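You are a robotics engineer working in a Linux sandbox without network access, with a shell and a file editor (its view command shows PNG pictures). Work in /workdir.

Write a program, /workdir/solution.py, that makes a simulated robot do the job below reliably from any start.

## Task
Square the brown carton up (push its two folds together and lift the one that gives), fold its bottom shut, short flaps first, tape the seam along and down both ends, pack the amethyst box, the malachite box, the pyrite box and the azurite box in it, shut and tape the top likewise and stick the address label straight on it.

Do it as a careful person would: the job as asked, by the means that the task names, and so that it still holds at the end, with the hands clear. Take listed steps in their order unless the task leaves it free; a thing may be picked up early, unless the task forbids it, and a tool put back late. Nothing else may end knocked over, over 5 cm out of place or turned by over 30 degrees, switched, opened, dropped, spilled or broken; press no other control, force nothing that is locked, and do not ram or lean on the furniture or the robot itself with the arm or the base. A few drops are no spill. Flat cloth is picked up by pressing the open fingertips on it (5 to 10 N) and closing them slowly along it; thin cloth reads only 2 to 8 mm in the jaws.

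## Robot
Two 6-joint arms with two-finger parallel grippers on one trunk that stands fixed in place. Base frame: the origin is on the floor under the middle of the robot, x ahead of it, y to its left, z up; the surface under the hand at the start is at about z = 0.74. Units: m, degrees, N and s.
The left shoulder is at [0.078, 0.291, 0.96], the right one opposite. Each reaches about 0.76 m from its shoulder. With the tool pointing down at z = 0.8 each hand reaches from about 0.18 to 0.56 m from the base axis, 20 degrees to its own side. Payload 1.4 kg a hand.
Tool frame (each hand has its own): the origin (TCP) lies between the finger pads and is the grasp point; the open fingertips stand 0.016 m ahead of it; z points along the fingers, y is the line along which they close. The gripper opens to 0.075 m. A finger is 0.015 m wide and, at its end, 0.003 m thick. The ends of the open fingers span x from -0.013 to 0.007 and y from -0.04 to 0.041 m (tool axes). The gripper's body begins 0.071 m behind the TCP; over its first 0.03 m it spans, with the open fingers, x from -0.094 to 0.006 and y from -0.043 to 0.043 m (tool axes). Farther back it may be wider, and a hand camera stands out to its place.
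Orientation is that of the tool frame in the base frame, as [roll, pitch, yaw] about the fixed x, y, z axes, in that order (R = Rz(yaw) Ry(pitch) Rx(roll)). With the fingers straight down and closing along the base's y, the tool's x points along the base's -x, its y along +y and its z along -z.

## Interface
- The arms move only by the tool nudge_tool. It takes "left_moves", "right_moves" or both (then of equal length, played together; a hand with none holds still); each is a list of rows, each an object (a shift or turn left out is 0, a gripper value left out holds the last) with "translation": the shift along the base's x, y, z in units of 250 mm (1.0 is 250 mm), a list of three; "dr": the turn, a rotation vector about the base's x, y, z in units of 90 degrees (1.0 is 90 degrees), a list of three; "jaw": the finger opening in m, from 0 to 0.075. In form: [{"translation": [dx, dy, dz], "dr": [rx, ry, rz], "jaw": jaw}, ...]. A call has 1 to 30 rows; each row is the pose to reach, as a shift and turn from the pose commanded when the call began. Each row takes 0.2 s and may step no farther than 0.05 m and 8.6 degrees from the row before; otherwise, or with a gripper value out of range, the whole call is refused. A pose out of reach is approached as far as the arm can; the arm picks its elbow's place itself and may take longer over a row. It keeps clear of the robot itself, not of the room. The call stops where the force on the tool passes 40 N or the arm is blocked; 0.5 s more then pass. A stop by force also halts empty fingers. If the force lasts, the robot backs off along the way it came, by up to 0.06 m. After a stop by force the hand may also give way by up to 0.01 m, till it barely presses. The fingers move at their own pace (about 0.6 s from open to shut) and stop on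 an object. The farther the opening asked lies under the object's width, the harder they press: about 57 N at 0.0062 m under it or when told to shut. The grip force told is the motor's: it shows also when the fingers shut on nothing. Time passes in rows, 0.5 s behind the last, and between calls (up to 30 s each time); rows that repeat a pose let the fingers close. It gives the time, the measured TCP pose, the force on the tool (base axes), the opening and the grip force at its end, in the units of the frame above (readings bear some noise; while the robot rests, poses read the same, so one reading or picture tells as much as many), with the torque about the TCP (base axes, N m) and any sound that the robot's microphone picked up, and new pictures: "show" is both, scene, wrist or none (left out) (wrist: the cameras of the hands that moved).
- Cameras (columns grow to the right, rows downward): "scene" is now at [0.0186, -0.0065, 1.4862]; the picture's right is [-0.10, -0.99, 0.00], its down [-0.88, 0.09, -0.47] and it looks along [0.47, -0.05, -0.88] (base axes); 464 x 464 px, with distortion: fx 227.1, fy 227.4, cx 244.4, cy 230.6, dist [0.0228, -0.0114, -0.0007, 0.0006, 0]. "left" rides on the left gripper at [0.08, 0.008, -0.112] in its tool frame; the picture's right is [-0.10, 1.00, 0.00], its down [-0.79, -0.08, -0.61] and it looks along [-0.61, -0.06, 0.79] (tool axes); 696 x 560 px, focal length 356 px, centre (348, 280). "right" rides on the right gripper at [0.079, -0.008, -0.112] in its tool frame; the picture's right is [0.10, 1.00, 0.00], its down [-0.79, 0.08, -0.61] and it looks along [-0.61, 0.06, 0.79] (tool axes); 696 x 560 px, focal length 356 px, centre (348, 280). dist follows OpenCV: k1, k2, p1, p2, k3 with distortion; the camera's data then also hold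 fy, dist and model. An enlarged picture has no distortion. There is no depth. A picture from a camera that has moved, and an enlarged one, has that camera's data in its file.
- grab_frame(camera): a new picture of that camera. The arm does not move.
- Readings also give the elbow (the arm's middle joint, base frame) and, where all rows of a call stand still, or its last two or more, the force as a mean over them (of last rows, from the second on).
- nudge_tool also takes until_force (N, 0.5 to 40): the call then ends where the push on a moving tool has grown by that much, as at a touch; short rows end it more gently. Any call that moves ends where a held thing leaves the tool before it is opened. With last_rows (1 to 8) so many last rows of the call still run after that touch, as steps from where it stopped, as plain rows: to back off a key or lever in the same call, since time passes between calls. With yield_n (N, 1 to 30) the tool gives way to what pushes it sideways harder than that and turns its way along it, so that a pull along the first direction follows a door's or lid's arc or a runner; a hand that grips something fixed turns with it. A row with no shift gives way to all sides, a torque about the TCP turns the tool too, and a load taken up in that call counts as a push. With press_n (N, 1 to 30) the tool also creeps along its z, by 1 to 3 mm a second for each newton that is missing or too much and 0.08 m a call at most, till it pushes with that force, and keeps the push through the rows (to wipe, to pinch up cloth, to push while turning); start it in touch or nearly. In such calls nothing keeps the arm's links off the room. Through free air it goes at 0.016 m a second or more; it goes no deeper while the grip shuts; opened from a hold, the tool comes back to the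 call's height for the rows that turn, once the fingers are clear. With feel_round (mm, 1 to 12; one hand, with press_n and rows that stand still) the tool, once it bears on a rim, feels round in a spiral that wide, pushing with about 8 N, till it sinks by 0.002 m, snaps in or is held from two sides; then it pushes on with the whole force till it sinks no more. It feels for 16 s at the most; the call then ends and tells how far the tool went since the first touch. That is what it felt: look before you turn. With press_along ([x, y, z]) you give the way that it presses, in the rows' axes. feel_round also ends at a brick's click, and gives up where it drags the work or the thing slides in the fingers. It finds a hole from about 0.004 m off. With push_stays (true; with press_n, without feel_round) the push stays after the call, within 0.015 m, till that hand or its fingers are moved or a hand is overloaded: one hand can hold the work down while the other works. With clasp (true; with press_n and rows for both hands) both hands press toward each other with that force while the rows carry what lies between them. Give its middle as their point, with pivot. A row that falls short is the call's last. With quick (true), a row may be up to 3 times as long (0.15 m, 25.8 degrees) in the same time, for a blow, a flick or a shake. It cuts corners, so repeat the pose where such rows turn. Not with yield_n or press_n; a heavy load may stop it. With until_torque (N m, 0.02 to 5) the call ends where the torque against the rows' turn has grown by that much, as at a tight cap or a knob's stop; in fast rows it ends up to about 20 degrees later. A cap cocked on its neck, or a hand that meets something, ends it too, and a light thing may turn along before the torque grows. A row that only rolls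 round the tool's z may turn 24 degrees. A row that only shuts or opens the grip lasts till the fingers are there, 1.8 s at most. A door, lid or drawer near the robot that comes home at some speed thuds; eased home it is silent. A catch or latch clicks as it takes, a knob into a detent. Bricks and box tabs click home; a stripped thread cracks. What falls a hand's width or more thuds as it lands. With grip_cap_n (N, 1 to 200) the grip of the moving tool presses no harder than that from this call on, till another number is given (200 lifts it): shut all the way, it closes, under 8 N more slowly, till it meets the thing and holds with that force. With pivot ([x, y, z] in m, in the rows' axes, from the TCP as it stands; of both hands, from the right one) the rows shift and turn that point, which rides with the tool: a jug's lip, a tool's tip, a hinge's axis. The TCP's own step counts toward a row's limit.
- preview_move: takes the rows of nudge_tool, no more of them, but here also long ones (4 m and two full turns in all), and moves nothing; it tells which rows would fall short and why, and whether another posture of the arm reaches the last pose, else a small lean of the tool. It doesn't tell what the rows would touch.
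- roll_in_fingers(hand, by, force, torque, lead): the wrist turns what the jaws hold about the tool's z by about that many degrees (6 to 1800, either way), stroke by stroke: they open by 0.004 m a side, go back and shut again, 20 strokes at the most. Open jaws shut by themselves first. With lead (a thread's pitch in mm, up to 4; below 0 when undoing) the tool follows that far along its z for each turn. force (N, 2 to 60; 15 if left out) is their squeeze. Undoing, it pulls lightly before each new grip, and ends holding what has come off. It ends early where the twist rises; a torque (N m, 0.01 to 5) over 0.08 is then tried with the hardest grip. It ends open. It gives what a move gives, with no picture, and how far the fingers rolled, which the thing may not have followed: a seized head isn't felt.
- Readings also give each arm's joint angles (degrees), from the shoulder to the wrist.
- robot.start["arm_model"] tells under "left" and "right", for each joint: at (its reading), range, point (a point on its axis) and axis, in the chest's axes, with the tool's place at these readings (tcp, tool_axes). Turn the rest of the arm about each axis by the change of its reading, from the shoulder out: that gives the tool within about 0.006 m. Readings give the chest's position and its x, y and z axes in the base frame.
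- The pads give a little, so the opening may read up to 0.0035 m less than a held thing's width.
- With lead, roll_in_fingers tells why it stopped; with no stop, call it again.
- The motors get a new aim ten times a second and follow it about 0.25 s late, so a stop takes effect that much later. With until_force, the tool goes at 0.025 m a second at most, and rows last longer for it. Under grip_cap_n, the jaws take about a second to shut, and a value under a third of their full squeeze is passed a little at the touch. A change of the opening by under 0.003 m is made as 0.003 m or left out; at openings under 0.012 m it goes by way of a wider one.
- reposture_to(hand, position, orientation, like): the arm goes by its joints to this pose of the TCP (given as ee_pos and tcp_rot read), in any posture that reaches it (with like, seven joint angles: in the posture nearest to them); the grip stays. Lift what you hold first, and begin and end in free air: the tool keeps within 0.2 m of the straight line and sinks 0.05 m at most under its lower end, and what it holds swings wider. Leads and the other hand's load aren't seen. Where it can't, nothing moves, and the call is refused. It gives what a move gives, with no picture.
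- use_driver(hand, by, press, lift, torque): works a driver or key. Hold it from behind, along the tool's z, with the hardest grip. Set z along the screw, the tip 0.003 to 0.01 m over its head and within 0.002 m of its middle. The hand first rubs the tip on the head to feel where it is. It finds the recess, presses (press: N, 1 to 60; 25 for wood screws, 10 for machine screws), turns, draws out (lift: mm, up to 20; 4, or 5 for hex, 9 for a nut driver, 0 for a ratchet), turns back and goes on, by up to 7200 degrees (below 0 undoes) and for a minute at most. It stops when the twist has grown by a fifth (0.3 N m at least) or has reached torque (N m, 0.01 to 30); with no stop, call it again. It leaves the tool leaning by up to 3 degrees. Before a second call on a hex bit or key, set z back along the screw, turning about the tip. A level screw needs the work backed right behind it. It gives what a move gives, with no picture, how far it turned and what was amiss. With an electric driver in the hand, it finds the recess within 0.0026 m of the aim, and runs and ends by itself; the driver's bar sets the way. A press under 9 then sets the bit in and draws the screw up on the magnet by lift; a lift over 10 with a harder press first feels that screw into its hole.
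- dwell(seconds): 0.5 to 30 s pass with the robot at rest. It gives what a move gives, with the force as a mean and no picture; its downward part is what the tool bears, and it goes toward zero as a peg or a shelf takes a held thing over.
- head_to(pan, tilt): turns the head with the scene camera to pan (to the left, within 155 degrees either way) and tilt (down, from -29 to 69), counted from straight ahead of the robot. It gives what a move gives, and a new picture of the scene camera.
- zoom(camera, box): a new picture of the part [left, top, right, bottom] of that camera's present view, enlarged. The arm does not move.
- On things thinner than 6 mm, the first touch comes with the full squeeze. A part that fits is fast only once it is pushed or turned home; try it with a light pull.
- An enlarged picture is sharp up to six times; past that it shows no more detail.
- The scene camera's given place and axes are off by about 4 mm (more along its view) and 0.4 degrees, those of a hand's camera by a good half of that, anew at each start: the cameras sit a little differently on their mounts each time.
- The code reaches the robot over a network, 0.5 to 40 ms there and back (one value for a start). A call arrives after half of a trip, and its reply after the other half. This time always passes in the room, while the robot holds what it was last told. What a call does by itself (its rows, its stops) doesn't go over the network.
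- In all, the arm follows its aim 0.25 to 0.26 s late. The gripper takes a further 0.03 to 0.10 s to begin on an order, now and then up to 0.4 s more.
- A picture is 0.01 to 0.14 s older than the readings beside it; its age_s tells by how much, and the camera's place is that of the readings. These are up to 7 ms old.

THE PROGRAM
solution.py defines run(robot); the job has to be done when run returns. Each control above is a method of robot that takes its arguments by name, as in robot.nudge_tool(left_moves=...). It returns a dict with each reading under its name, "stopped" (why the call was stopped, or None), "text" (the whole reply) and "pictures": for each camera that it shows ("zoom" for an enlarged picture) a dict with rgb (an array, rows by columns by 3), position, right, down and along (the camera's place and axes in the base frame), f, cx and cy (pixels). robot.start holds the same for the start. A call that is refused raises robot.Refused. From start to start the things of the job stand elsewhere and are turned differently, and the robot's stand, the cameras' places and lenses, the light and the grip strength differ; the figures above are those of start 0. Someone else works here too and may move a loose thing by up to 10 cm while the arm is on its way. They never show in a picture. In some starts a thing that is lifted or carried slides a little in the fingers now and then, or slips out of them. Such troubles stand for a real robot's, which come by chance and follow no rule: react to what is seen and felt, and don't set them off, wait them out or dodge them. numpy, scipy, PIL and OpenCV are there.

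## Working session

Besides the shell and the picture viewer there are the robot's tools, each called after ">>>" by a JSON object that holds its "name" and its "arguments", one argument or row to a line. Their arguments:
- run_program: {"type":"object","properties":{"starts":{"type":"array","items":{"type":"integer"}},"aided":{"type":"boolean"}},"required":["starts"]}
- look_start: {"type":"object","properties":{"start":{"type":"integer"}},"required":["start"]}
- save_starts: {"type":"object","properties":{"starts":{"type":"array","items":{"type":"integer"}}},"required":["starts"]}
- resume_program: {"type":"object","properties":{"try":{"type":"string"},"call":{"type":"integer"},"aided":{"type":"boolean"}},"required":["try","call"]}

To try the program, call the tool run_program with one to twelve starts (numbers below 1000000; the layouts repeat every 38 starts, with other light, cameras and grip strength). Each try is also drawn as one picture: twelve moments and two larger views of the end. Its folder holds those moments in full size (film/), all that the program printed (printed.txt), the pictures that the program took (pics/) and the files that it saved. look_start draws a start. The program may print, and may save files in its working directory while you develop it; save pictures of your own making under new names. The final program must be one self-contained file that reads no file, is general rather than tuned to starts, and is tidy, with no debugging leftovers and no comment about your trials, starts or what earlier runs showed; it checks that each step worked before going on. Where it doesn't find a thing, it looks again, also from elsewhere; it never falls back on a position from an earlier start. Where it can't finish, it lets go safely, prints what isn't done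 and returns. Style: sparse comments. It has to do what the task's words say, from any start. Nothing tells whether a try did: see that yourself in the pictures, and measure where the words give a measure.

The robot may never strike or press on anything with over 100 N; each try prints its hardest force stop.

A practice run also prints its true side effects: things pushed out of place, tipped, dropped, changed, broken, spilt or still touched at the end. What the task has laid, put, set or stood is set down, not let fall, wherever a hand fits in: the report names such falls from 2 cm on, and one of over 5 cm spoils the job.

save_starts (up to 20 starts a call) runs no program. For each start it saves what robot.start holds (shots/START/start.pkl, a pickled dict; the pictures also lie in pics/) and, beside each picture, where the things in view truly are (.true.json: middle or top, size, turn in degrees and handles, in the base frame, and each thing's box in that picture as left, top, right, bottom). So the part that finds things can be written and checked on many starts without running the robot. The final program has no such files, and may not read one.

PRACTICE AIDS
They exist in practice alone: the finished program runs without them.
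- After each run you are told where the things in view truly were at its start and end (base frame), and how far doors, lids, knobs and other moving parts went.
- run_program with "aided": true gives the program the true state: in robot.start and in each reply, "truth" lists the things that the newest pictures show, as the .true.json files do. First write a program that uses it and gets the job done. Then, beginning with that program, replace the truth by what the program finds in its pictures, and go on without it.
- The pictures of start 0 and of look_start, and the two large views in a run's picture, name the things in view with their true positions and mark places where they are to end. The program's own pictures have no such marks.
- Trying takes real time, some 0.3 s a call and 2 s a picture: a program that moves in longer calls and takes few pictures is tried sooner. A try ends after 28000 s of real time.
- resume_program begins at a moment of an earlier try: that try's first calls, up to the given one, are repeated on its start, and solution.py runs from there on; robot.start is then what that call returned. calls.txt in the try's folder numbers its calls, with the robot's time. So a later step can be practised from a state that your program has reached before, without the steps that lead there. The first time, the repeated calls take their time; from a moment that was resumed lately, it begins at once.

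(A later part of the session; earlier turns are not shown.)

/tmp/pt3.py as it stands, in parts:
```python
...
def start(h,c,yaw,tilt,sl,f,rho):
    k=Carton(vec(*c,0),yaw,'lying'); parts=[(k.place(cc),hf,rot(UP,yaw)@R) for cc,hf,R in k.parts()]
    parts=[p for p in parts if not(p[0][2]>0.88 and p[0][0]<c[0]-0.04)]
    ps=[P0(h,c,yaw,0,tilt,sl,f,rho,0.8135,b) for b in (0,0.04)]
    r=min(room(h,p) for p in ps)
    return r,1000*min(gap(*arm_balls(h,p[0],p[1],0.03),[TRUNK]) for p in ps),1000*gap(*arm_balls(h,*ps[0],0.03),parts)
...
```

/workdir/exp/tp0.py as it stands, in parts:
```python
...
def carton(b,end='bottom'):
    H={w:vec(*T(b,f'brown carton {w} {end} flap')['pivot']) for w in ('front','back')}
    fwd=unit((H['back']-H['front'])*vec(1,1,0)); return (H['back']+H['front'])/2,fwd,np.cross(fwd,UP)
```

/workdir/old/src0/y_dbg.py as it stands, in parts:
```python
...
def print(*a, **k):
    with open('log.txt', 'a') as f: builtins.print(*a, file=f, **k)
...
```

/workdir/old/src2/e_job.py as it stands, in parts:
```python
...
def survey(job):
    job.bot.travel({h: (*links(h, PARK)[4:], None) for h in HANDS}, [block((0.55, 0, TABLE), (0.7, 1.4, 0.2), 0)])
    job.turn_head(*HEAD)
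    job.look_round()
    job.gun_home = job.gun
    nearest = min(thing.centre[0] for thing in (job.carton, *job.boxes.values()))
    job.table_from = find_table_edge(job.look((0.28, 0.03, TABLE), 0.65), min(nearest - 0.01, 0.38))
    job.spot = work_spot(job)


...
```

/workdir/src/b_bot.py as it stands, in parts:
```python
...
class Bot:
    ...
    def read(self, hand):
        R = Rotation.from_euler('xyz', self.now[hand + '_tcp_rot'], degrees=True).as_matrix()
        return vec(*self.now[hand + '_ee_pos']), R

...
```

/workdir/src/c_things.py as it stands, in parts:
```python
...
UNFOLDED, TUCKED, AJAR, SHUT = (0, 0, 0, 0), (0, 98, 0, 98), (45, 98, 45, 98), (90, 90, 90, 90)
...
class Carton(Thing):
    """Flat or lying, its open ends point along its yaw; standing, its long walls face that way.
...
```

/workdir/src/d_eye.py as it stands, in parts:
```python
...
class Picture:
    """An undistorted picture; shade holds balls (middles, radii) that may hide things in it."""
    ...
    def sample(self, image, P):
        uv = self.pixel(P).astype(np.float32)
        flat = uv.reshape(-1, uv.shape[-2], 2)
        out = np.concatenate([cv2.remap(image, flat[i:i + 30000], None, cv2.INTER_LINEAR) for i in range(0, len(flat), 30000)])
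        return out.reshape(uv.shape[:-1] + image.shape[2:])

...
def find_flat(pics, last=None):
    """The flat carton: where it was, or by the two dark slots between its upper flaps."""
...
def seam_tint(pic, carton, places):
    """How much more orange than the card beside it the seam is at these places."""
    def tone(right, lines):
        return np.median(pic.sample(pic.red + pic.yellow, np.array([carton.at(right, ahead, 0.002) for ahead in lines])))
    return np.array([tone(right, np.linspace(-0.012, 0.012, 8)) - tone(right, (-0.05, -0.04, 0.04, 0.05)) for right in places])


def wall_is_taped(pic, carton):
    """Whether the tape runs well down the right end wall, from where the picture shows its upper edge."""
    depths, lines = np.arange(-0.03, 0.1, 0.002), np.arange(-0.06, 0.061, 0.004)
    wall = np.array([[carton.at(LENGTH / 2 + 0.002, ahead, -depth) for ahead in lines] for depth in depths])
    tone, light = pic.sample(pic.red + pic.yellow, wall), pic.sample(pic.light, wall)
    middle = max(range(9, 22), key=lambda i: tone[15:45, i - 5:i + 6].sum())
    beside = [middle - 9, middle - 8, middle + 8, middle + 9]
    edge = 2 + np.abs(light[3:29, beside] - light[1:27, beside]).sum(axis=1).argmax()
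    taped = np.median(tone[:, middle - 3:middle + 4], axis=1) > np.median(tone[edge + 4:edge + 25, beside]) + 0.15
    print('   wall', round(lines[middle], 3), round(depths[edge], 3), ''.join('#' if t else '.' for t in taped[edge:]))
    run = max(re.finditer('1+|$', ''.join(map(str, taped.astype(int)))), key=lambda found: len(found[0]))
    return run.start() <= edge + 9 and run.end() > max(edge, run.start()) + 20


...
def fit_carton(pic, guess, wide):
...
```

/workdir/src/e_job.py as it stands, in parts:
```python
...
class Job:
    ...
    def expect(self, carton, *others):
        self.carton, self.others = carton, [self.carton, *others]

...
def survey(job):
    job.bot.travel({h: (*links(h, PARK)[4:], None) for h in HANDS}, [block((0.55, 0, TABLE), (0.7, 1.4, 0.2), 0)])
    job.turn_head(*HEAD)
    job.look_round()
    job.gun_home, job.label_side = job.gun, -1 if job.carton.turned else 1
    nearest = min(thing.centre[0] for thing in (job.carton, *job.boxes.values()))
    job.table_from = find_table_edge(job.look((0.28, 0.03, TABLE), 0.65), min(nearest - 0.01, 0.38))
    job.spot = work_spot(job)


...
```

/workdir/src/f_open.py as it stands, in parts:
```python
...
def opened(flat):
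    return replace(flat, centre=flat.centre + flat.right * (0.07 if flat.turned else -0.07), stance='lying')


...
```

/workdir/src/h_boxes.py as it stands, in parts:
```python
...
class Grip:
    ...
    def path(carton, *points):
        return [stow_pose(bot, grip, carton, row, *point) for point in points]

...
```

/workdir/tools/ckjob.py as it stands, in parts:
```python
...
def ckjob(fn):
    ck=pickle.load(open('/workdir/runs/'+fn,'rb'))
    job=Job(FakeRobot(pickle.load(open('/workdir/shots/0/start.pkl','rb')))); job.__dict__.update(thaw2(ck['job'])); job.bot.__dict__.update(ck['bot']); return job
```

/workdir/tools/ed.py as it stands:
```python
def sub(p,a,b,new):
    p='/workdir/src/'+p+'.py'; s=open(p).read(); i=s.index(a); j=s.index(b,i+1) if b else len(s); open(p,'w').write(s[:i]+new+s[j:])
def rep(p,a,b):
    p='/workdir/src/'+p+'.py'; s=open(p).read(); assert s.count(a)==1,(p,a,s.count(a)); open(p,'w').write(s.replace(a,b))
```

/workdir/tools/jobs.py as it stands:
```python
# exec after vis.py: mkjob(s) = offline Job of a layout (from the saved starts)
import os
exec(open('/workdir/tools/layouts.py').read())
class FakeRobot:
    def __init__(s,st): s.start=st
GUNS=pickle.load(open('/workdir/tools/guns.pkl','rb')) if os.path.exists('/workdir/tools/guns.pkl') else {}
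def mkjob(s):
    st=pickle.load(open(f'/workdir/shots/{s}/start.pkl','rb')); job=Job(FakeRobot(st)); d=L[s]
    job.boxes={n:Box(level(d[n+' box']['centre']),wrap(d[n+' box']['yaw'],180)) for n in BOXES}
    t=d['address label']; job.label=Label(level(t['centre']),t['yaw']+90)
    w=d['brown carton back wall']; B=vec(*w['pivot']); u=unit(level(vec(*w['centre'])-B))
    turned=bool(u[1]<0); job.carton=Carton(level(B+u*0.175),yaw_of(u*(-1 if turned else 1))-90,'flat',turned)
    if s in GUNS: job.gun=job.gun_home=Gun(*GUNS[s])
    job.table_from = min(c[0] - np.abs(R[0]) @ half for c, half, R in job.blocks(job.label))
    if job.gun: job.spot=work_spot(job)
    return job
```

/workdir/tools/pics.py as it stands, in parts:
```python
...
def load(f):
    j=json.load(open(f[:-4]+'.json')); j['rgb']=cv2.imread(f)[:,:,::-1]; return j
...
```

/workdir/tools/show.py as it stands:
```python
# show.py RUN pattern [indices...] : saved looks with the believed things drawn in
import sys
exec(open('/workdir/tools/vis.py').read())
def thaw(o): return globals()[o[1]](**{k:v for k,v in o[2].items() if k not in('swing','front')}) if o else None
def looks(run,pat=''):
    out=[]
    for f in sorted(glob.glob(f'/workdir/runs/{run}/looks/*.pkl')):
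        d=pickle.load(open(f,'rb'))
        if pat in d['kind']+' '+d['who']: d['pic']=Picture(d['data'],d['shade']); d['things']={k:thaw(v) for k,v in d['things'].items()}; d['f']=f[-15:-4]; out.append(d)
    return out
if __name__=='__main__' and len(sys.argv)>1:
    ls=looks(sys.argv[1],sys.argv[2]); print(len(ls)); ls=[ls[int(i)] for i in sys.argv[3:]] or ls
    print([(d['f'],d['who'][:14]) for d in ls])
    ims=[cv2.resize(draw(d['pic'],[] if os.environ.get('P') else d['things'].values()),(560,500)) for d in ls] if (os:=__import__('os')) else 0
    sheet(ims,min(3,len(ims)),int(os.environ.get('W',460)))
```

```bash
cd /workdir && cat src/f_open.py | sed -n 1,260p
```

```text
# ------------------------------------------------------ opening the carton

class Folds:
    """Fingertips at both folds of the flat carton.

    It only gives to a push between its two layers. At the fold that stays, closed tips on the table meet that
    height; at the other, the hand leans with its fingers a little apart, one on the table and one at the fold.
    """
    JAW = 0.012

    def __init__(self, bot, carton, along, lean=26):
        self.bot, self.carton, self.along, self.lean = bot, carton, along, lean
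        self.stay, self.lift = ('right', 'left') if carton.turned else ('left', 'right')
        self.side = SIDE[self.stay]
        self.across = carton.right * self.side
        self.foot = carton.place((along, 0, TABLE)) - self.across * 0.175
        self.at = {self.stay: vec(-0.003, -0.003 * self.side, 0.016), self.lift: vec(-0.003, (self.JAW / 2 + 0.003) * self.side, 0.016)}
        self.floor = {self.stay: 0.003, self.lift: 0.008}

    def points(self, angle, out=0.0):
        fold = self.foot + self.across * (0.21 + 0.14 * cos(angle) + out) + UP * 0.14 * sin(angle)
        return {self.stay: self.foot - self.across * out + UP * self.floor[self.stay], self.lift: fold + UP * self.floor[self.lift]}

    def pose(self, hand, P, side, force):
        return self.bot.pose(hand, P, down(self.carton.yaw, 0, -side * SIDE[hand]), self.JAW * (hand == self.lift), self.at[hand], force)

    def goal(self, angle, force=0.0, out=0.0, up=0.0, bear=0.0):
        P = self.points(angle, out)
        push = unit(P[self.stay] - P[self.lift]) * force - UP * bear * 0.6 * (angle == 0)
        return {self.stay: self.pose(self.stay, P[self.stay] + UP * up, np.interp(angle, (30, 80), (26, 34)), self.across * force - UP * bear),
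                self.lift: self.pose(self.lift, P[self.lift] + UP * up, self.lean, push)}

    def corner(self, angle, force, up=0.0):
        """The lifting hand alone, bearing down on its fold once that is past square."""
        push = -(UP + self.across * 0.35 * (angle < 125)) * force
        return {self.lift: self.pose(self.lift, self.points(angle)[self.lift] + UP * up, np.interp(angle, (92, 125), (self.lean, 12)), push)}

    def span(self):
        return np.linalg.norm(self.bot.point('left', self.at['left']) - self.bot.point('right', self.at['right']))

    def reach(self):
        return least_room(self.goal(0, out=0.02, up=0.04), self.goal(0, 8, bear=5), self.goal(6, 21, bear=5), self.goal(92, 4),
                          self.goal(92, out=0.025, up=0.02), self.corner(120, 6), self.corner(138, 6))


def between(a, b, t):
    return replace(a, centre=a.centre + (b.centre - a.centre) * t, yaw=a.yaw + (b.yaw - a.yaw) * t)


def opened(flat):
    return replace(flat, centre=flat.centre + flat.right * (0.07 if flat.turned else -0.07), stance='lying')


def plan_folds(job, stand):
    """Where the flat is best opened, and the balls that fill the room which this takes; the gun may go to this stand."""
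    bot, flat = job.bot, job.carton
    side = -1 if flat.turned else 1
    ideal = job.spot + vec(0.02, -0.03 - 0.07 * side, 0)
    rim = dots(rectangle(0.118, 0.177, TABLE + 0.005), 0.025)[0]
    leaning = np.array([(x, (0.18 + d) * side, TABLE + d) for x in np.linspace(-0.118, 0.118, 9) for d in (0.015, 0.033, 0.055, 0.075)])

    def rate(there, along):
        folds = Folds(bot, there, along)
        clasp = Clasp(opened(there).middle, there.yaw, -22 if there.centre[0] < 0.36 else -10).goal(bot, out=0.025, up=0.03)
        card = np.vstack([between(flat, there, t).place(rim) for t in (0.35, 0.7, 1)] + [there.place(leaning)])
        middles, radii = bot.sweep(folds.goal(0, out=0.02))
        balls = np.vstack([middles, card]), np.r_[radii, np.full(len(card), -0.006)]
        reach = min(folds.reach(), least_room(clasp) + 4)
        label, gun, aside = (300 * max(0, 0.016 - gap(*balls, thing.blocks())) for thing in (job.label, job.gun, stand))
        cost = (sum(gap(*balls, box.blocks()) < 0.012 for box in job.boxes.values())
                + label + min(gun, 1.2 + aside) + 0.3 * max(0, 10 - reach) + max(0, 4 - reach)
                + 100 * max(0, job.table_from + 0.07 - min(there.centre[0], folds.foot[0] + 0.045))
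                + 4 * apart(there.centre, ideal) + 0.01 * abs(there.yaw) + 3 * abs(along) + 0.4 * (there is not flat)
                + 12 * max(0, 0.36 - there.centre[0]))
        return cost, folds, balls
    places = [flat] + [replace(flat, centre=ideal + vec(x, y, 0), yaw=yaw) for x in np.arange(-0.08, 0.061, 0.02)
                       for y in np.arange(-0.1, 0.101, 0.02) for yaw in (-12, 0, 12)]
    return min((rate(there, along) for there in places for along in (-0.035, 0)), key=lambda r: r[0])[1:]


def slide_flat(job, there, pull):
    """Closed fingertips press on the flat carton and draw it along, each with this force."""
    bot, flat = job.bot, job.carton
    spots = {h: vec(-0.03, 0.085 * s, TABLE + 0.013) for h, s in SIDE.items()}

    def on(carton, press=0.0, drag=0.0, up=0.0):
        goal = {}
        for h, s in SIDE.items():
            P, way = carton.place(spots[h]) + UP * up, there.place(spots[h]) - flat.place(spots[h])
            more = np.clip((apart(P, (0.06, 0.3 * s)) - 0.45) * 8, 0, 1)
            lean = np.interp(P[0], (0.29, 0.38), (-12, 8)) + 12 * more
            goal[h] = bot.pose(h, P, down(0, lean, -(22 + 6 * more) * s), 0, vec(0, 0, 0.016),
                               way / max(np.linalg.norm(way), 0.012) * drag - UP * press)
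        return goal
    job.travel(on(flat, up=0.03))
    bot.settle(*HANDS)
    bot.go(on(flat), on(flat, 4), step=0.008)
    bot.go(*[on(between(flat, there, t), 4, pull) for t in np.linspace(0, 1, 5)], step=0.01)
    bot.go(on(there, 2), on(there), on(there, up=0.04), step=0.01)
    job.carton = there


def come_to_folds(job):
    """Makes room, slides the flat to its place and brings the hands over its folds."""
    for _ in range(5):
        stand = gun_stand(job) if job.gun.differs(gun_stand(job), 0.035, 15) else job.gun
        folds, balls = plan_folds(job, stand)
        if gap(*balls, job.gun.blocks()) < min(0.012, gap(*balls, stand.blocks()) - 0.004):
            move_gun(job, stand)
            job.look_round()
        if clear_boxes(job, balls):
            continue
        for pull in (4, 4.5, 5.5):
            if job.carton.differs(folds.carton, 0.009, 4):
                slide_flat(job, folds.carton, pull)
            job.travel(folds.goal(0, out=0.02, up=0.06))
            job.bot.settle(*HANDS)
            job.carton, score = fit(job.look(level(job.carton.centre, 0.76), 0.55), job.carton, 0.04, 10)
            if score < 0.42 or not job.carton.differs(folds.carton, 0.011, 5):
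                break
        found = max((Folds(job.bot, job.carton, folds.along + more, (26, 24, 28, 22, 27)[job.attempt % 5]) for more in (0, 0.012, 0.024)),
                    key=lambda each: min(each.reach(), 2))
        print('   folds', mm(folds.carton.centre[:2]), round(folds.carton.yaw), round(folds.reach()), 'found', mm(job.carton.centre[:2]), round(job.carton.yaw), round(found.reach()))
        if score >= 0.42 and found.reach() > min(0, folds.reach() - 4) - 2 * job.attempt and job.boxes_stay():
            return found
        job.look_round()
    raise Trouble('there is no room to open the carton')


def push_open(job):
    bot, folds = job.bot, come_to_folds(job)
    stay = folds.stay

    def give_up(why, *angles):
        bot.go(*[folds.goal(a, 6, bear=2) for a in angles], folds.goal(0), folds.goal(0, out=0.015), step=0.012)
        raise Trouble(why)
    bot.go(folds.goal(0, out=0.02, up=0.012), hold=1)
    bot.go(folds.goal(0, out=0.02, up=-0.008), step=0.007)
    felt = {h: bot.point(h, folds.at[h])[2] - TABLE for h in HANDS}
    if any(felt[h] > folds.floor[h] + 0.007 + 0.002 * job.attempt for h in HANDS):
        raise Trouble('something lies under the fingers')
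    folds.floor = felt
    bot.go(folds.goal(0, 2, bear=2.5), folds.goal(0, 5, bear=3), folds.goal(0, 8, bear=5), step=0.008)
    flat = folds.span()
    for angle, force, bear in ((5, 14, 5), (6, 20 + min(job.attempt, 3), 5), (16, 17, 4), (30, 12, 3), (45, 8, 2)):
        if folds.span() < 0.312 - 0.0005 * angle:
            give_up('a finger slipped off its fold')
        bot.go(folds.goal(angle, force, bear=bear), step=0.012, turn=4)
    if flat - folds.span() < 0.012:
        give_up('the carton did not open', 30, 15, 0)
    bot.go(*[folds.goal(angle, force, bear=2) for angle, force in ((60, 6), (75, 5), (92, 4))], step=0.012, turn=4)
    job.expect(opened(job.carton))

    # Leaned well past square for a while, the creases spring back to square.
    corner = folds.corner
    bot.go(corner(94, 9), step=0.01, hold=2)
    bot.go({stay: folds.goal(92, out=0.012)[stay]}, {stay: folds.goal(92, out=0.025, up=0.05)[stay]})
    job.park(stay)
    bot.go(corner(105, 8), corner(120, 6), corner(132, 6), corner(138, 6), step=0.012)
    bot.wait(10)
    bot.go(corner(125, 3), corner(110, 0, 0.002), corner(95, 0, 0.004), corner(85, 0, 0.008), corner(80, 0, 0.05), step=0.012)


def square_up(job):
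    if job.carton.stance == 'flat':
        push_open(job)
    job.park()
    job.see_carton()


@dataclass(frozen=True, eq=False)
class Clasp:
    """Closed fingertips on both end walls.

    pitch turns the hands about the line between them. The right one is set off by askew and the left one
    against it, so that their push shears the carton.
    """
    point: np.ndarray
    yaw: float
    pitch: float = 0.0
    askew: tuple = (0, 0, 0)

    def goal(self, bot, force=0.0, out=0.0, up=0.0, bear=0.0):
        goal, turn = {}, rot(UP, self.yaw)
        for h, s in SIDE.items():
            P = self.point + turn @ (EY * (LENGTH / 2 + 0.0025 + out) - self.askew) * s + UP * up
            goal[h] = bot.pose(h, P, turn @ rot(EY, self.pitch) @ down(0, 0, -32 * s), 0, vec(0, -0.003 * s, 0.015),
                               turn @ EY * -s * force + UP * bear)
        return goal

    def reach(self, bot):
        return least_room(self.goal(bot, out=0.035, up=0.03), self.goal(bot, out=0.025), self.goal(bot, 3.5))


def best_pitch(bot, *cartons):
    return max((-14, -6, -22, 2, 10), key=lambda pitch: min(8, *(Clasp(each.middle, each.yaw, pitch).reach(bot) for each in cartons)))


def take_by_ends(job, grip, force, **how):
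    """Clasps the carton at a point that is counted from its middle."""
    def clasp():
        return Clasp(job.carton.middle + rot(UP, job.carton.yaw) @ grip, job.carton.yaw, **how)
    bot = job.bot
    job.hover(lambda: clasp().goal(bot, out=0.025), 0.03)
    bot.go(clasp().goal(bot, out=0.02))
    bot.settle(*HANDS)
    bot.go(clasp().goal(bot), clasp().goal(bot, force), step=0.008)
    return clasp()


def let_go(bot, clasp):
    bot.go(clasp.goal(bot), clasp.goal(bot, out=0.025), step=0.01)
    bot.go(clasp.goal(bot, out=0.035, up=0.03))


def slide(job, moved, askew=(0, 0, 0)):
    pitch = best_pitch(job.bot, job.carton, moved)
    take_by_ends(job, np.zeros(3), 3, pitch=pitch, askew=askew)
    job.expect(moved)
    there = Clasp(moved.middle, moved.yaw, pitch, askew)
    job.bot.go(there.goal(job.bot, 3), step=0.01, turn=3)
    let_go(job.bot, there)
    job.see_carton()


@dataclass(frozen=True, eq=False)
class Raising:
    """The left hand, come aslant, on the upper flap at the near end of the lying carton, which it stands up there."""
    lying: Carton
    there: Carton
    aslant: float
    overlap: float = 0.03
    LEAD = 25

    def stage(self, angle, up):
        """The carton's middle and turn. Up to the hand's own lead it rises on its edge; from there on it hangs free."""
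        corner = vec(self.there.middle[2] - TABLE, 0, -(WIDTH + CARD) / 2)
        t = max(0, (angle - self.LEAD) / (90 - self.LEAD))
        tipped = self.lying.middle + rot(UP, self.lying.yaw) @ (corner - rot(EY, min(angle, self.LEAD)) @ corner)
        middle = level(tipped + (self.there.middle - tipped) * t, TABLE - (rot(EY, angle) @ corner)[2] + 0.02 + up)
        return middle, rot(UP, self.lying.yaw * (1 - t))

    def goal(self, bot, angle, up=0.0, back=0.0, jaw=None):
        middle, turn = self.stage(angle, up)
        R = turn @ rot(EY, max(angle, self.LEAD)) @ frame(heading(self.aslant), UP)
        flap = vec(np.interp(angle, (self.LEAD, 90), (self.overlap, 0.03)) - 0.118, 0.025, 0) + rot(EX, self.lying.skew) @ UP * WIDTH / 2
        return {'left': bot.pose('left', middle + turn @ rot(EY, angle) @ flap - R[:, 2] * back, R, jaw)}

    def reach(self, bot):
        return least_room(self.goal(bot, 0, 0, 0.075, 0.07), self.goal(bot, 0, -0.012, 0, 0.07), self.goal(bot, 92, 0.016))

    def clearance(self, blocks):
        """How far the far end keeps from the blocks on its way; hanging, it trails the hand."""
        rim = np.array([(self.there.middle[2] - TABLE, y, z) for y in np.linspace(-0.108, 0.108, 9) for z in np.linspace(-0.073, 0.073, 7)])
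        stages = [(angle, *self.stage(angle, -0.005)) for angle in (0, 25, 45, 60, 75, 90)]
        return gap(np.vstack([middle + rim @ (turn @ rot(EY, angle)).T + EX * 0.025 * (angle > 45) for angle, middle, turn in stages]), 0, blocks)

    def cost(self, job):
```

```bash
cd /workdir && python3 - <<'E'
import glob,json,os,cv2,numpy as np
d='/workdir/runs/122_start236'; fs=sorted(glob.glob(d+'/pics/*.png'),key=lambda f:int(os.path.basename(f).split('_')[0]))
J={f:json.load(open(f[:-4]+'.json')) for f in fs}
ends=[i for i,f in enumerate(fs) if f.endswith('_right.png') and J[f]['along'][1]>0.6 and J[f]['position'][1]>-0.5 and i>0]
rows=[]
for i in ends[:4]:
    print([os.path.basename(f) for f in fs[i:i+3]])
    rows.append(np.vstack([cv2.resize(cv2.imread(f),(340,340),interpolation=cv2.INTER_AREA) for f in fs[i:i+2]]))
cv2.imwrite('/tmp/m.png',np.hstack(rows))
E
```

```text
['286_right.png', '288_zoom.png', '292_zoom.png']
['359_right.png', '361_zoom.png', '367_zoom.png']
['455_right.png', '457_zoom.png', '463_zoom.png']
['526_right.png', '529_zoom.png', '531_zoom.png']
```

View /tmp/m.png

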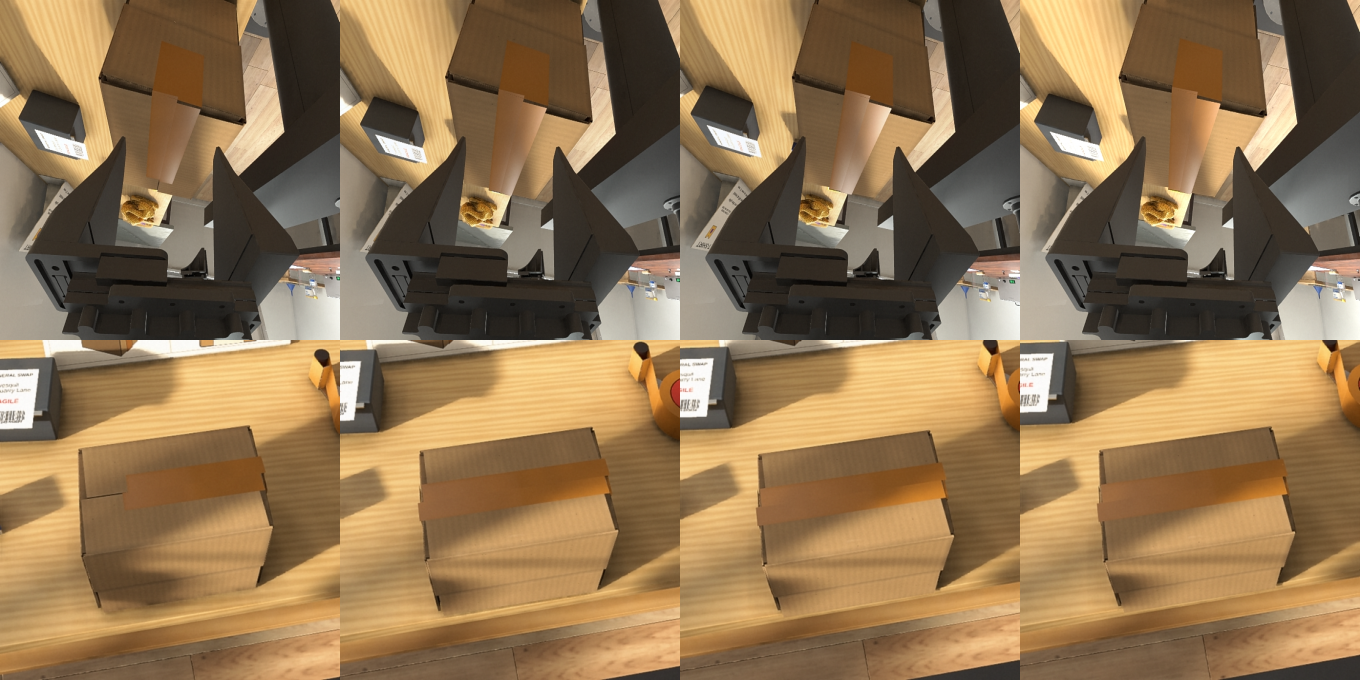

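```bash
cd /workdir && cat tools/ckjob.py | head -40; cat > /tmp/t1.py <<'E'
exec(open('/workdir/tools/ckjob.py').read())
import json
def load(f):
    j=json.load(open(f[:-4]+'.json')); j['rgb']=np.ascontiguousarray(cv2.imread(f)[:,:,::-1]); return j
d='/workdir/runs/122_start236/pics/'
ims=[]
for a,b in (('286','288'),('359','361'),('455','457'),('526','529')):
    pic=Picture(load(d+b+'_zoom.png'))
    g=Carton(vec(0.38,-0.07,0),0,'bottom up' if False else STANCE,flaps=SHUT)
    c,sc=fit_carton(pic,g,True)
    print(a,mm(c.centre),round(c.yaw),round(sc,2),np.round(seam_tint(pic,c,np.arange(-0.01,0.096,0.015)),2))
    print(wall_is_taped(Picture(load(d+a+'_right.png')),c))
E
grep -n "class Carton" -A14 src/c_things.py
```

```text
import sys; sys.argv=sys.argv[:1]
exec(open('/workdir/tools/show.py').read())
exec(open('/workdir/tools/jobs.py').read())
def thaw2(o):
    if isinstance(o, tuple) and len(o) and isinstance(o[0], str) and o[0] == 'THING': return globals()[o[1]](**{k: v for k, v in o[2].items() if k != 'front'})
    if isinstance(o, tuple) and len(o) and isinstance(o[0], str) and o[0] == 'PIC': return Picture(o[1])
    if isinstance(o, dict): return {k: thaw2(v) for k, v in o.items()}
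    return o
def ckjob(fn):
    ck=pickle.load(open('/workdir/runs/'+fn,'rb'))
    job=Job(FakeRobot(pickle.load(open('/workdir/shots/0/start.pkl','rb')))); job.__dict__.update(thaw2(ck['job'])); job.bot.__dict__.update(ck['bot']); return job
126:class Carton(Thing):
127-    """Flat or lying, its open ends point along its yaw; standing, its long walls face that way.
128-
129-    turned: its bottom is the far or lower end. skew: how far it is out of square. flaps: the angles of the upper ones.
130-    """
131-    stance: str = 'flat'
132-    turned: bool = False
133-    skew: float = 0.0
134-    flaps: tuple = UNFOLDED
135-
136-    @property
137-    def hinge(self):
138-        return {'bottom up': 0.907, 'upright': 0.839}[self.stance]
139-
140-    @property
```

```bash
cd /workdir && sed -i "s/'bottom up' if False else STANCE/'bottom up'/" /tmp/t1.py && python3 /tmp/t1.py; sed -n 1,147p src/d_eye.py
```

```text
# ------------------------------------------------------------------ vision

SAG = 0.012


class Picture:
    """An undistorted picture; shade holds balls (middles, radii) that may hide things in it."""

    def __init__(self, data, shade=None):
        self.eye = vec(*data['position'])
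        self.axes = np.array([data['right'], data['down'], data['along']], float)
        self.f, self.cx, self.cy = data['f'], data['cx'], data['cy']
        self.rgb = data['rgb'].astype(np.float32)
        self.shade = shade
        self.slopes = {}
        log = np.log(cv2.GaussianBlur(self.rgb, (0, 0), 0.8) + 4)
        red, yellow, light = log[..., 0] - log[..., 1], log[..., 1] - log[..., 2], log[..., 1]
        wood = (red > 0.04) & (red < 0.4) & (yellow > 0.17) & (yellow < 0.62) & (light > 3.8)
        wood = wood if wood.mean() > 0.02 else light > 0
        # Wood and card set the white balance: grey things come out at 0, 0.
        self.red = red - np.median(red[wood]) + 0.19
        self.yellow = yellow - np.median(yellow[wood]) + 0.35
        self.light = light - np.median(light[wood])

    def pixel(self, P):
        d = (np.asarray(P) - self.eye) @ self.axes.T
        z = np.maximum(d[..., 2], 1e-3)
        return np.stack([self.cx + self.f * d[..., 0] / z, self.cy + self.f * d[..., 1] / z], axis=-1)

    def point(self, pixels, z):
        pixels = np.asarray(pixels, float)
        u, v = (pixels[..., 0] - self.cx) / self.f, (pixels[..., 1] - self.cy) / self.f
        ray = np.stack([u, v, np.ones_like(u)], axis=-1) @ self.axes
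        return self.eye + ray * ((z - self.eye[2]) / np.minimum(ray[..., 2], -1e-3))[..., None]

    def scale(self, P):
        return self.f / max((np.asarray(P) - self.eye) @ self.axes[2], 0.05)

    def sample(self, image, P):
        uv = self.pixel(P).astype(np.float32)
        flat = uv.reshape(-1, uv.shape[-2], 2)
        out = np.concatenate([cv2.remap(image, flat[i:i + 30000], None, cv2.INTER_LINEAR) for i in range(0, len(flat), 30000)])
        return out.reshape(uv.shape[:-1] + image.shape[2:])

    def shows(self, P, parts=()):
        """Which points are inside the picture and hidden neither by the arms nor by these cuboids."""
        uv = self.pixel(P)
        seen = (uv > 3).all(axis=1) & (uv < np.array(self.rgb.shape[1::-1]) - 4).all(axis=1)
        sight = self.eye - P
        if self.shade is not None:
            middles, radii = self.shade
            d = middles[None] - P[:, None]
            t = np.clip(np.einsum('nmk,nk->nm', d, sight) / (sight ** 2).sum(axis=1)[:, None], 0, 1)
            seen &= (np.linalg.norm(d - t[..., None] * sight[:, None], axis=2) > radii).all(axis=1)
        for centre, half, R in parts:
            start, way, half = (P - centre) @ R, sight @ R + 1e-12, np.maximum(half - 0.0004, 1e-5)
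            t0, t1 = (-half - start) / way, (half - start) / way
            seen &= np.maximum(np.minimum(t0, t1).max(axis=1), 0) >= np.maximum(t0, t1).min(axis=1)
        return seen

    def edges(self, blur):
        """The colour structure tensor, scaled so that a step of any width reads as its height."""
        blur = round(max(blur, 0.7) * 2) / 2
        if blur not in self.slopes:
            tones = np.dstack([self.light, 0.8 * self.yellow, 2.5 * (self.red - 0.45 * self.yellow)]).astype(np.float32)
            tones = cv2.GaussianBlur(tones, (0, 0), blur) * np.float32(2.5 * np.hypot(blur, 1.1))
            gy, gx = np.gradient(tones, axis=(0, 1))
            self.slopes[blur] = np.dstack([(gx * gx).sum(axis=2), (gx * gy).sum(axis=2), (gy * gy).sum(axis=2)])
        return self.slopes[blur]

    def mask(self, colour, glare=False):
        """With glare, also the yellow that is overexposed, and with it some sunlit wood."""
        r, y, light, clipped = self.red, self.yellow, self.light, self.rgb[..., 0] > 240
        return {'amethyst': lambda: (y < -0.16) & (r > 0.06),
                'azurite': lambda: (y < -0.2) & (r < -0.08) & (r < -0.25 * y - 0.16),
                'malachite': lambda: (r < -0.18) & (y > 0.06),
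                'pyrite': lambda: ((r > -0.1) & (r < 0.3 * y)
                                   & ((y > 0.52) | np.where(clipped, glare & (y - 2 * r > 0.32), y > np.maximum(r + 0.33, 0.41)))),
                'red': lambda: (r > 0.5) & (y < 0.4 * r),
                'white': lambda: (np.hypot(r, y) < 0.15) & (light > -0.15)}[colour]()


def blobs(mask, least):
    contours = cv2.findContours(mask.astype(np.uint8), cv2.RETR_EXTERNAL, cv2.CHAIN_APPROX_NONE)[0]
    return [c[:, 0] for c in contours if len(c) >= least]


def footprint(pic, outline, z):
    """Middle, yaw, length and width of the least rectangle round an outline that lies at this height."""
    (x, y), (a, b), yaw = cv2.minAreaRect(pic.point(outline, z)[:, :2].astype(np.float32) * 1000)
    return vec(x, y, 0) / 1000, wrap(yaw + 90 * (b > a), 180), max(a, b) / 1000, min(a, b) / 1000


def cuboid_edges(centre, half, R):
    corners = centre + (CORNERS * half) @ R.T
    return [(corners[i], corners[j]) for i, j in itertools.combinations(range(8), 2)
            if np.abs(CORNERS[i] - CORNERS[j]).sum() == 2 and np.linalg.norm(corners[i] - corners[j]) > 0.006]


def dots(lines, pitch):
    """Points along the lines, and the direction at each."""
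    points, ways = [], []
    for p, q in lines:
        n = max(1, round(np.linalg.norm(q - p) / pitch))
        points.append(p + np.outer((np.arange(n) + 0.5) / n, q - p))
        ways.append(np.tile(unit(q - p), (n, 1)))
    return np.vstack(points), np.vstack(ways)


def outline(pic, thing, pitch):
    """Dots on those edges of a thing that the picture can show, in the thing's own axes."""
    points, ways = dots([e for part in thing.parts() for e in cuboid_edges(*part)] + thing.marks(), pitch)
    seen = pic.shows(thing.place(points), [(thing.place(c), half, rot(UP, thing.yaw) @ R) for c, half, R in thing.solids()])
    return points[seen], ways[seen]


def evidence(pic, P, ways, blur, shifts):
    """For each shift, how well (0 to 1) the picture has edges along the ways at the points."""
    along = pic.pixel(P + ways * 0.002) - pic.pixel(P)
    tx, ty = (along / np.linalg.norm(along, axis=1, keepdims=True)).T
    J = pic.sample(pic.edges(blur * pic.scale(P.mean(axis=0))), P[None] + shifts[:, None])
    across = J[..., 0] * ty * ty - 2 * J[..., 1] * tx * ty + J[..., 2] * tx * tx
    step = np.sqrt(np.maximum(across - 2 * (J[..., 0] + J[..., 2] - across), 0))
    return (step / (step + 0.1)).mean(axis=1)


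def fit(pic, thing, reach=0.012, swing=6.0, rise=0.0):
    """Shifts and turns a thing till its edges match the picture; gives it with its score."""
    size = max(np.linalg.norm(half[:2]) for _, half, _ in thing.bulk())
    score = 0.0
    for step in (size / 30, size / 80, size / 250):
        points, ways = outline(pic, thing, size / 12)
        if len(points) < 12:
            return thing, 0.0
        turn = np.degrees(step / size) * 1.3
        line, lift, yaws = (np.arange(-np.ceil(a / b), np.ceil(a / b) + 0.5) * b
                            for a, b in ((reach, step), (rise, step * 2), (swing, turn)))
        shifts = np.stack(np.meshgrid(line, line, lift), axis=-1).reshape(-1, 3)
        scores = np.array([evidence(pic, thing.centre + points @ rot(UP, thing.yaw + a).T,
                                    ways @ rot(UP, thing.yaw + a).T, step * 0.7, shifts) for a in yaws])
        i, j = np.unravel_index(scores.argmax(), scores.shape)
        thing, score = replace(thing, centre=thing.centre + shifts[j], yaw=thing.yaw + yaws[i]), scores[i, j]
        reach, swing, rise = step * 1.2, turn * 1.2, rise and step * 2
    return thing, score
Traceback (most recent call last):
  File "/tmp/t1.py", line 11, in <module>
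    print(a,mm(c.centre),round(c.yaw),round(sc,2),np.round(seam_tint(pic,c,np.arange(-0.01,0.096,0.015)),2))
            ^^
NameError: name 'mm' is not defined
```

```bash
cd /workdir && sed -i "2a mm=lambda v:np.round(np.array(v)*1000)" /tmp/t1.py && python3 /tmp/t1.py
```

```text
286 [392. -65.   0.] 0 0.47 [0.35 0.41 0.47 0.62 0.61 0.63 0.65 0.66]
   wall -0.004 -0.004 .......#.##################################.........
True
359 [373. -86.   0.] 0 0.45 [0.43 0.55 0.62 0.64 0.63 0.66 0.69 0.73]
   wall -0.008 -0.006 ........###################################..........
True
455 [366. -70.   0.] -1 0.44 [0.38 0.42 0.5  0.63 0.66 0.69 0.73 0.75]
   wall -0.008 -0.004 ..........################################..........
False
526 [364. -71.   0.] -1 0.44 [0.38 0.43 0.49 0.64 0.66 0.68 0.71 0.76]
   wall -0.004 -0.002 .......####################################........
True
```

```bash
cd /workdir && cat > /tmp/t2.py <<'E'
exec(open('/workdir/tools/ckjob.py').read())
import json,glob,os
def load(f):
    j=json.load(open(f[:-4]+'.json')); j['rgb']=np.ascontiguousarray(cv2.imread(f)[:,:,::-1]); return j
ims=[]
for run in ('122_start236','122_start228','122_start245'):
    d='/workdir/runs/'+run; fs=sorted(glob.glob(d+'/pics/*.png'),key=lambda f:int(os.path.basename(f).split('_')[0]))
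    J={f:json.load(open(f[:-4]+'.json')) for f in fs}
    for i in [i for i,f in enumerate(fs) if f.endswith('_right.png') and J[f]['along'][1]>0.6 and J[f]['position'][1]>-0.5 and i>0][:4]:
        pic=Picture(load(fs[i+1])); close=Picture(load(fs[i]))
        c,sc=fit_carton(pic,Carton(vec(0.38,-0.07,0),0,'bottom up' if close.eye[2]>1.05 else 'upright',flaps=SHUT),True)
        depths, lines = np.arange(-0.03, 0.1, 0.001), np.arange(-0.06, 0.061, 0.001)
        wall = np.array([[c.at(LENGTH / 2 + 0.002, ahead, -depth) for ahead in lines] for depth in depths])
        print(run,close.eye.round(3),wall_is_taped(close,c))
        ims.append(cv2.resize(close.sample(close.rgb,wall).astype(np.uint8),None,fx=2,fy=2))
cv2.imwrite('/tmp/m.png',np.vstack([np.hstack(ims[i:i+4]) for i in (0,4,8)])[:,:,::-1])
E
python3 /tmp/t2.py
```

```text
   wall -0.004 -0.01 #################......................................
122_start236 [ 0.4   -0.304  1.029] False
   wall -0.008 0.022 #......................................
122_start236 [ 0.386 -0.323  1.031] False
   wall -0.02 -0.012 ################........................................
122_start236 [ 0.385 -0.307  1.032] False
   wall -0.02 -0.026 #########################......................................
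122_start236 [ 0.366 -0.307  1.031] True
   wall 0.024 0.006 ...............................................
122_start228 [ 0.354 -0.375  1.032] False
   wall 0.024 0.024 ......................................
122_start228 [ 0.356 -0.37   1.031] False
   wall -0.008 -0.006 ....###############################################..
122_start228 [ 0.357 -0.372  0.962] True
   wall -0.008 -0.004 ....################################################
122_start228 [ 0.347 -0.365  0.962] True
   wall -0.012 0.002 ##...............................................
122_start245 [ 0.382 -0.312  1.033] False
   wall 0.024 0.008 #.............................................
122_start245 [ 0.373 -0.31   1.033] False
   wall 0.0 -0.004 ...#################################################
122_start245 [ 0.378 -0.307  0.963] True
   wall 0.0 -0.002 ...################################################
122_start245 [ 0.373 -0.305  0.962] True
```

View /tmp/m.png

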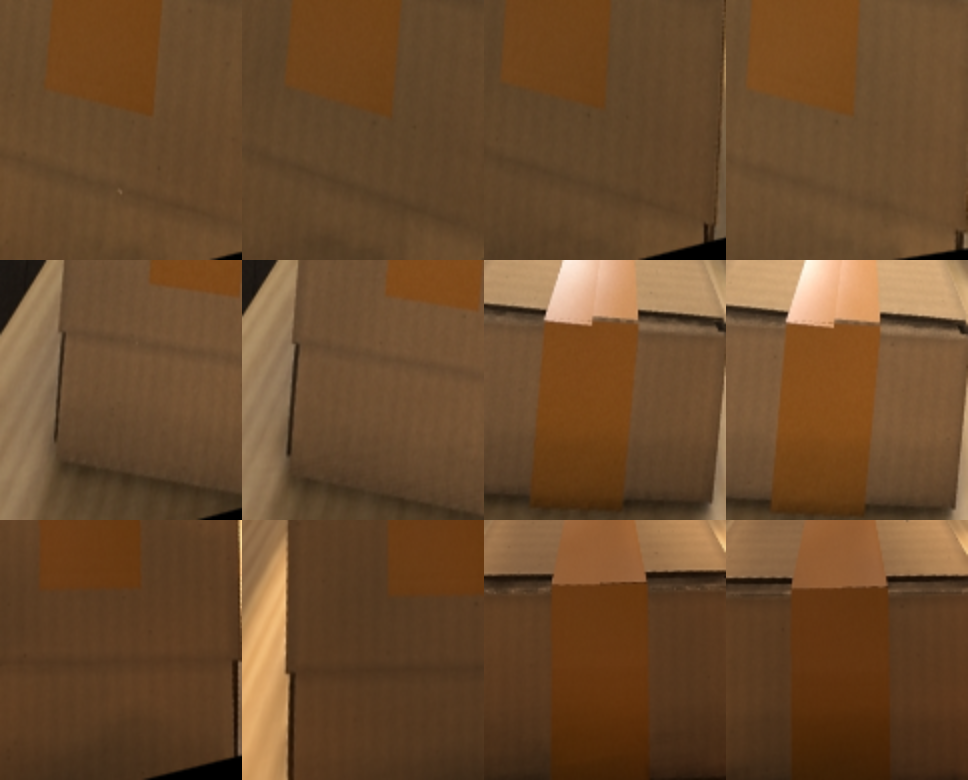

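```bash
cd /workdir && sed -i "s/>1.05/>1.0/" /tmp/t2.py && python3 /tmp/t2.py
```

```text
   wall -0.004 -0.004 .......#.##################################.........
122_start236 [ 0.4   -0.304  1.029] True
   wall -0.008 -0.006 ........###################################..........
122_start236 [ 0.386 -0.323  1.031] True
   wall -0.008 -0.004 ..........################################..........
122_start236 [ 0.385 -0.307  1.032] False
   wall -0.004 -0.002 .......####################################........
122_start236 [ 0.366 -0.307  1.031] True
   wall -0.008 -0.002 #############################......................
122_start228 [ 0.354 -0.375  1.032] True
   wall -0.008 -0.002 #############################......................
122_start228 [ 0.356 -0.37   1.031] True
   wall -0.008 -0.006 ....###############################################..
122_start228 [ 0.357 -0.372  0.962] True
   wall -0.008 -0.004 ....################################################
122_start228 [ 0.347 -0.365  0.962] True
   wall 0.0 -0.002 ##.################################................
122_start245 [ 0.382 -0.312  1.033] True
   wall 0.0 -0.002 ####################################...............
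122_start245 [ 0.373 -0.31   1.033] True
   wall 0.0 -0.004 ...#################################################
122_start245 [ 0.378 -0.307  0.963] True
   wall 0.0 -0.002 ...################################################
122_start245 [ 0.373 -0.305  0.962] True
```

View /tmp/m.png

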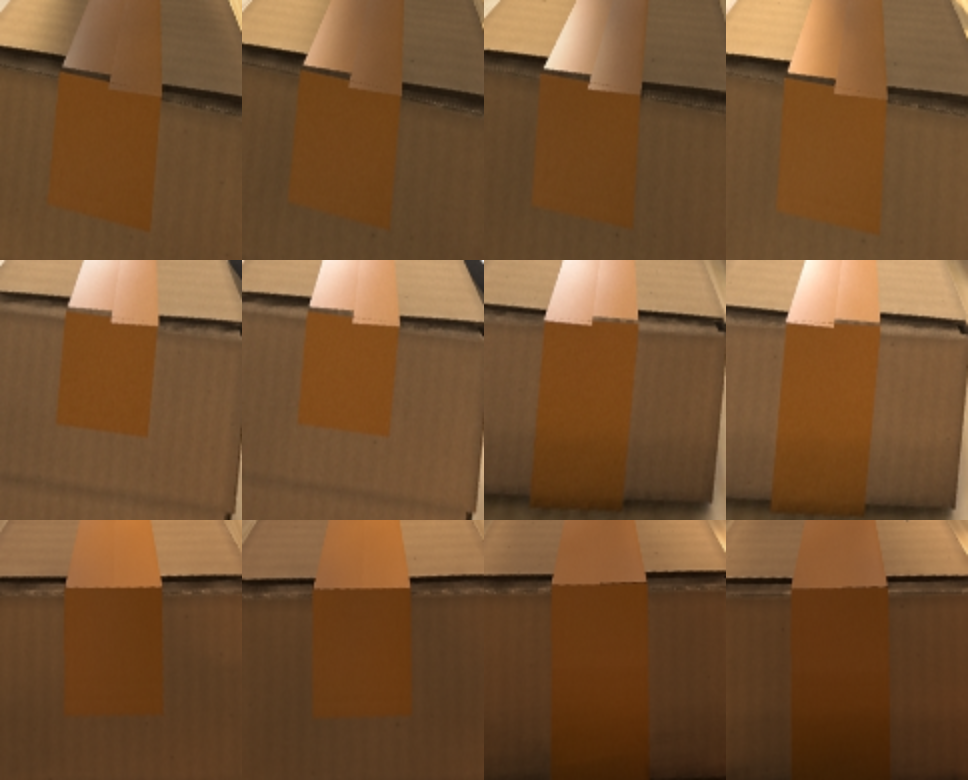

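```bash
cd /workdir && python3 - <<'E'
exec(open('tools/ed.py').read())
rep('d_eye', """    edge = 2 + np.abs(light[3:29, beside] - light[1:27, beside]).sum(axis=1).argmax()
""", """    edge = 2 + np.abs(light[3:29, beside] - light[1:27, beside]).reshape(-1, 2, 2).sum(axis=2).argmax(axis=0).sum() // 2
""")
rep('d_eye', "run.start() <= edge + 9 and", "run.start() <= edge + 10 and")
rep('e_job', "    job.gun_home, job.label_side = job.gun, -1 if job.carton.turned else 1\n", "    job.gun_home = job.gun\n")
rep('f_open', "    job.expect(opened(job.carton))\n", "    job.expect(opened(job.carton))\n    job.label_side = folds.side\n")
E
python3 /tmp/t2.py | grep wall; cat > /tmp/t3.py <<'E'
exec(open('/workdir/tools/ckjob.py').read())
import json,glob,os
def load(f):
    j=json.load(open(f[:-4]+'.json')); j['rgb']=np.ascontiguousarray(cv2.imread(f)[:,:,::-1]); return j
d='/workdir/runs/122_start236'; fs=sorted(glob.glob(d+'/pics/*zoom.png'),key=lambda f:int(os.path.basename(f).split('_')[0]))
ims=[]
for f in fs[:26]:
    pic=Picture(load(f)); c=find_flat([pic])
    print(os.path.basename(f), c and (c.centre.round(3), round(c.yaw), c.turned))
    ims.append(cv2.resize(cv2.imread(f),(300,300),interpolation=cv2.INTER_AREA))
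cv2.imwrite('/tmp/m.png',np.vstack([np.hstack(ims[:4]),np.hstack(ims[4:8])]))
E
python3 /tmp/t3.py
```

```text
   wall -0.004 0.004 .....##################################.........
   wall -0.008 0.002 ....###################################..........
   wall -0.008 0.004 ......################################..........
   wall -0.004 0.006 ...####################################........
   wall -0.008 -0.008 ...#############################......................
   wall -0.008 -0.008 ...#############################......................
   wall -0.008 -0.006 ....###############################################..
   wall -0.008 -0.006 .....################################################
   wall 0.0 -0.002 ##.################################................
   wall 0.0 -0.002 ####################################...............
   wall 0.0 -0.004 ...#################################################
   wall 0.0 -0.002 ...################################################
004_zoom.png None
005_zoom.png (array([ 0.374, -0.336,  0.   ]), -39, True)
006_zoom.png None
007_zoom.png None
008_zoom.png (array([ 0.376, -0.336,  0.   ]), -38, True)
009_zoom.png None
010_zoom.png None
012_zoom.png None
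013_zoom.png None
014_zoom.png None
015_zoom.png None
016_zoom.png (array([ 0.461, -0.228,  0.   ]), -39, False)
020_zoom.png None
023_zoom.png None
026_zoom.png None
029_zoom.png None
050_zoom.png None
071_zoom.png None
091_zoom.png None
092_zoom.png (array([ 0.375, -0.335,  0.   ]), -38, True)
093_zoom.png None
094_zoom.png None
096_zoom.png None
097_zoom.png None
098_zoom.png (array([ 0.375, -0.336,  0.   ]), -38, True)
099_zoom.png None
```

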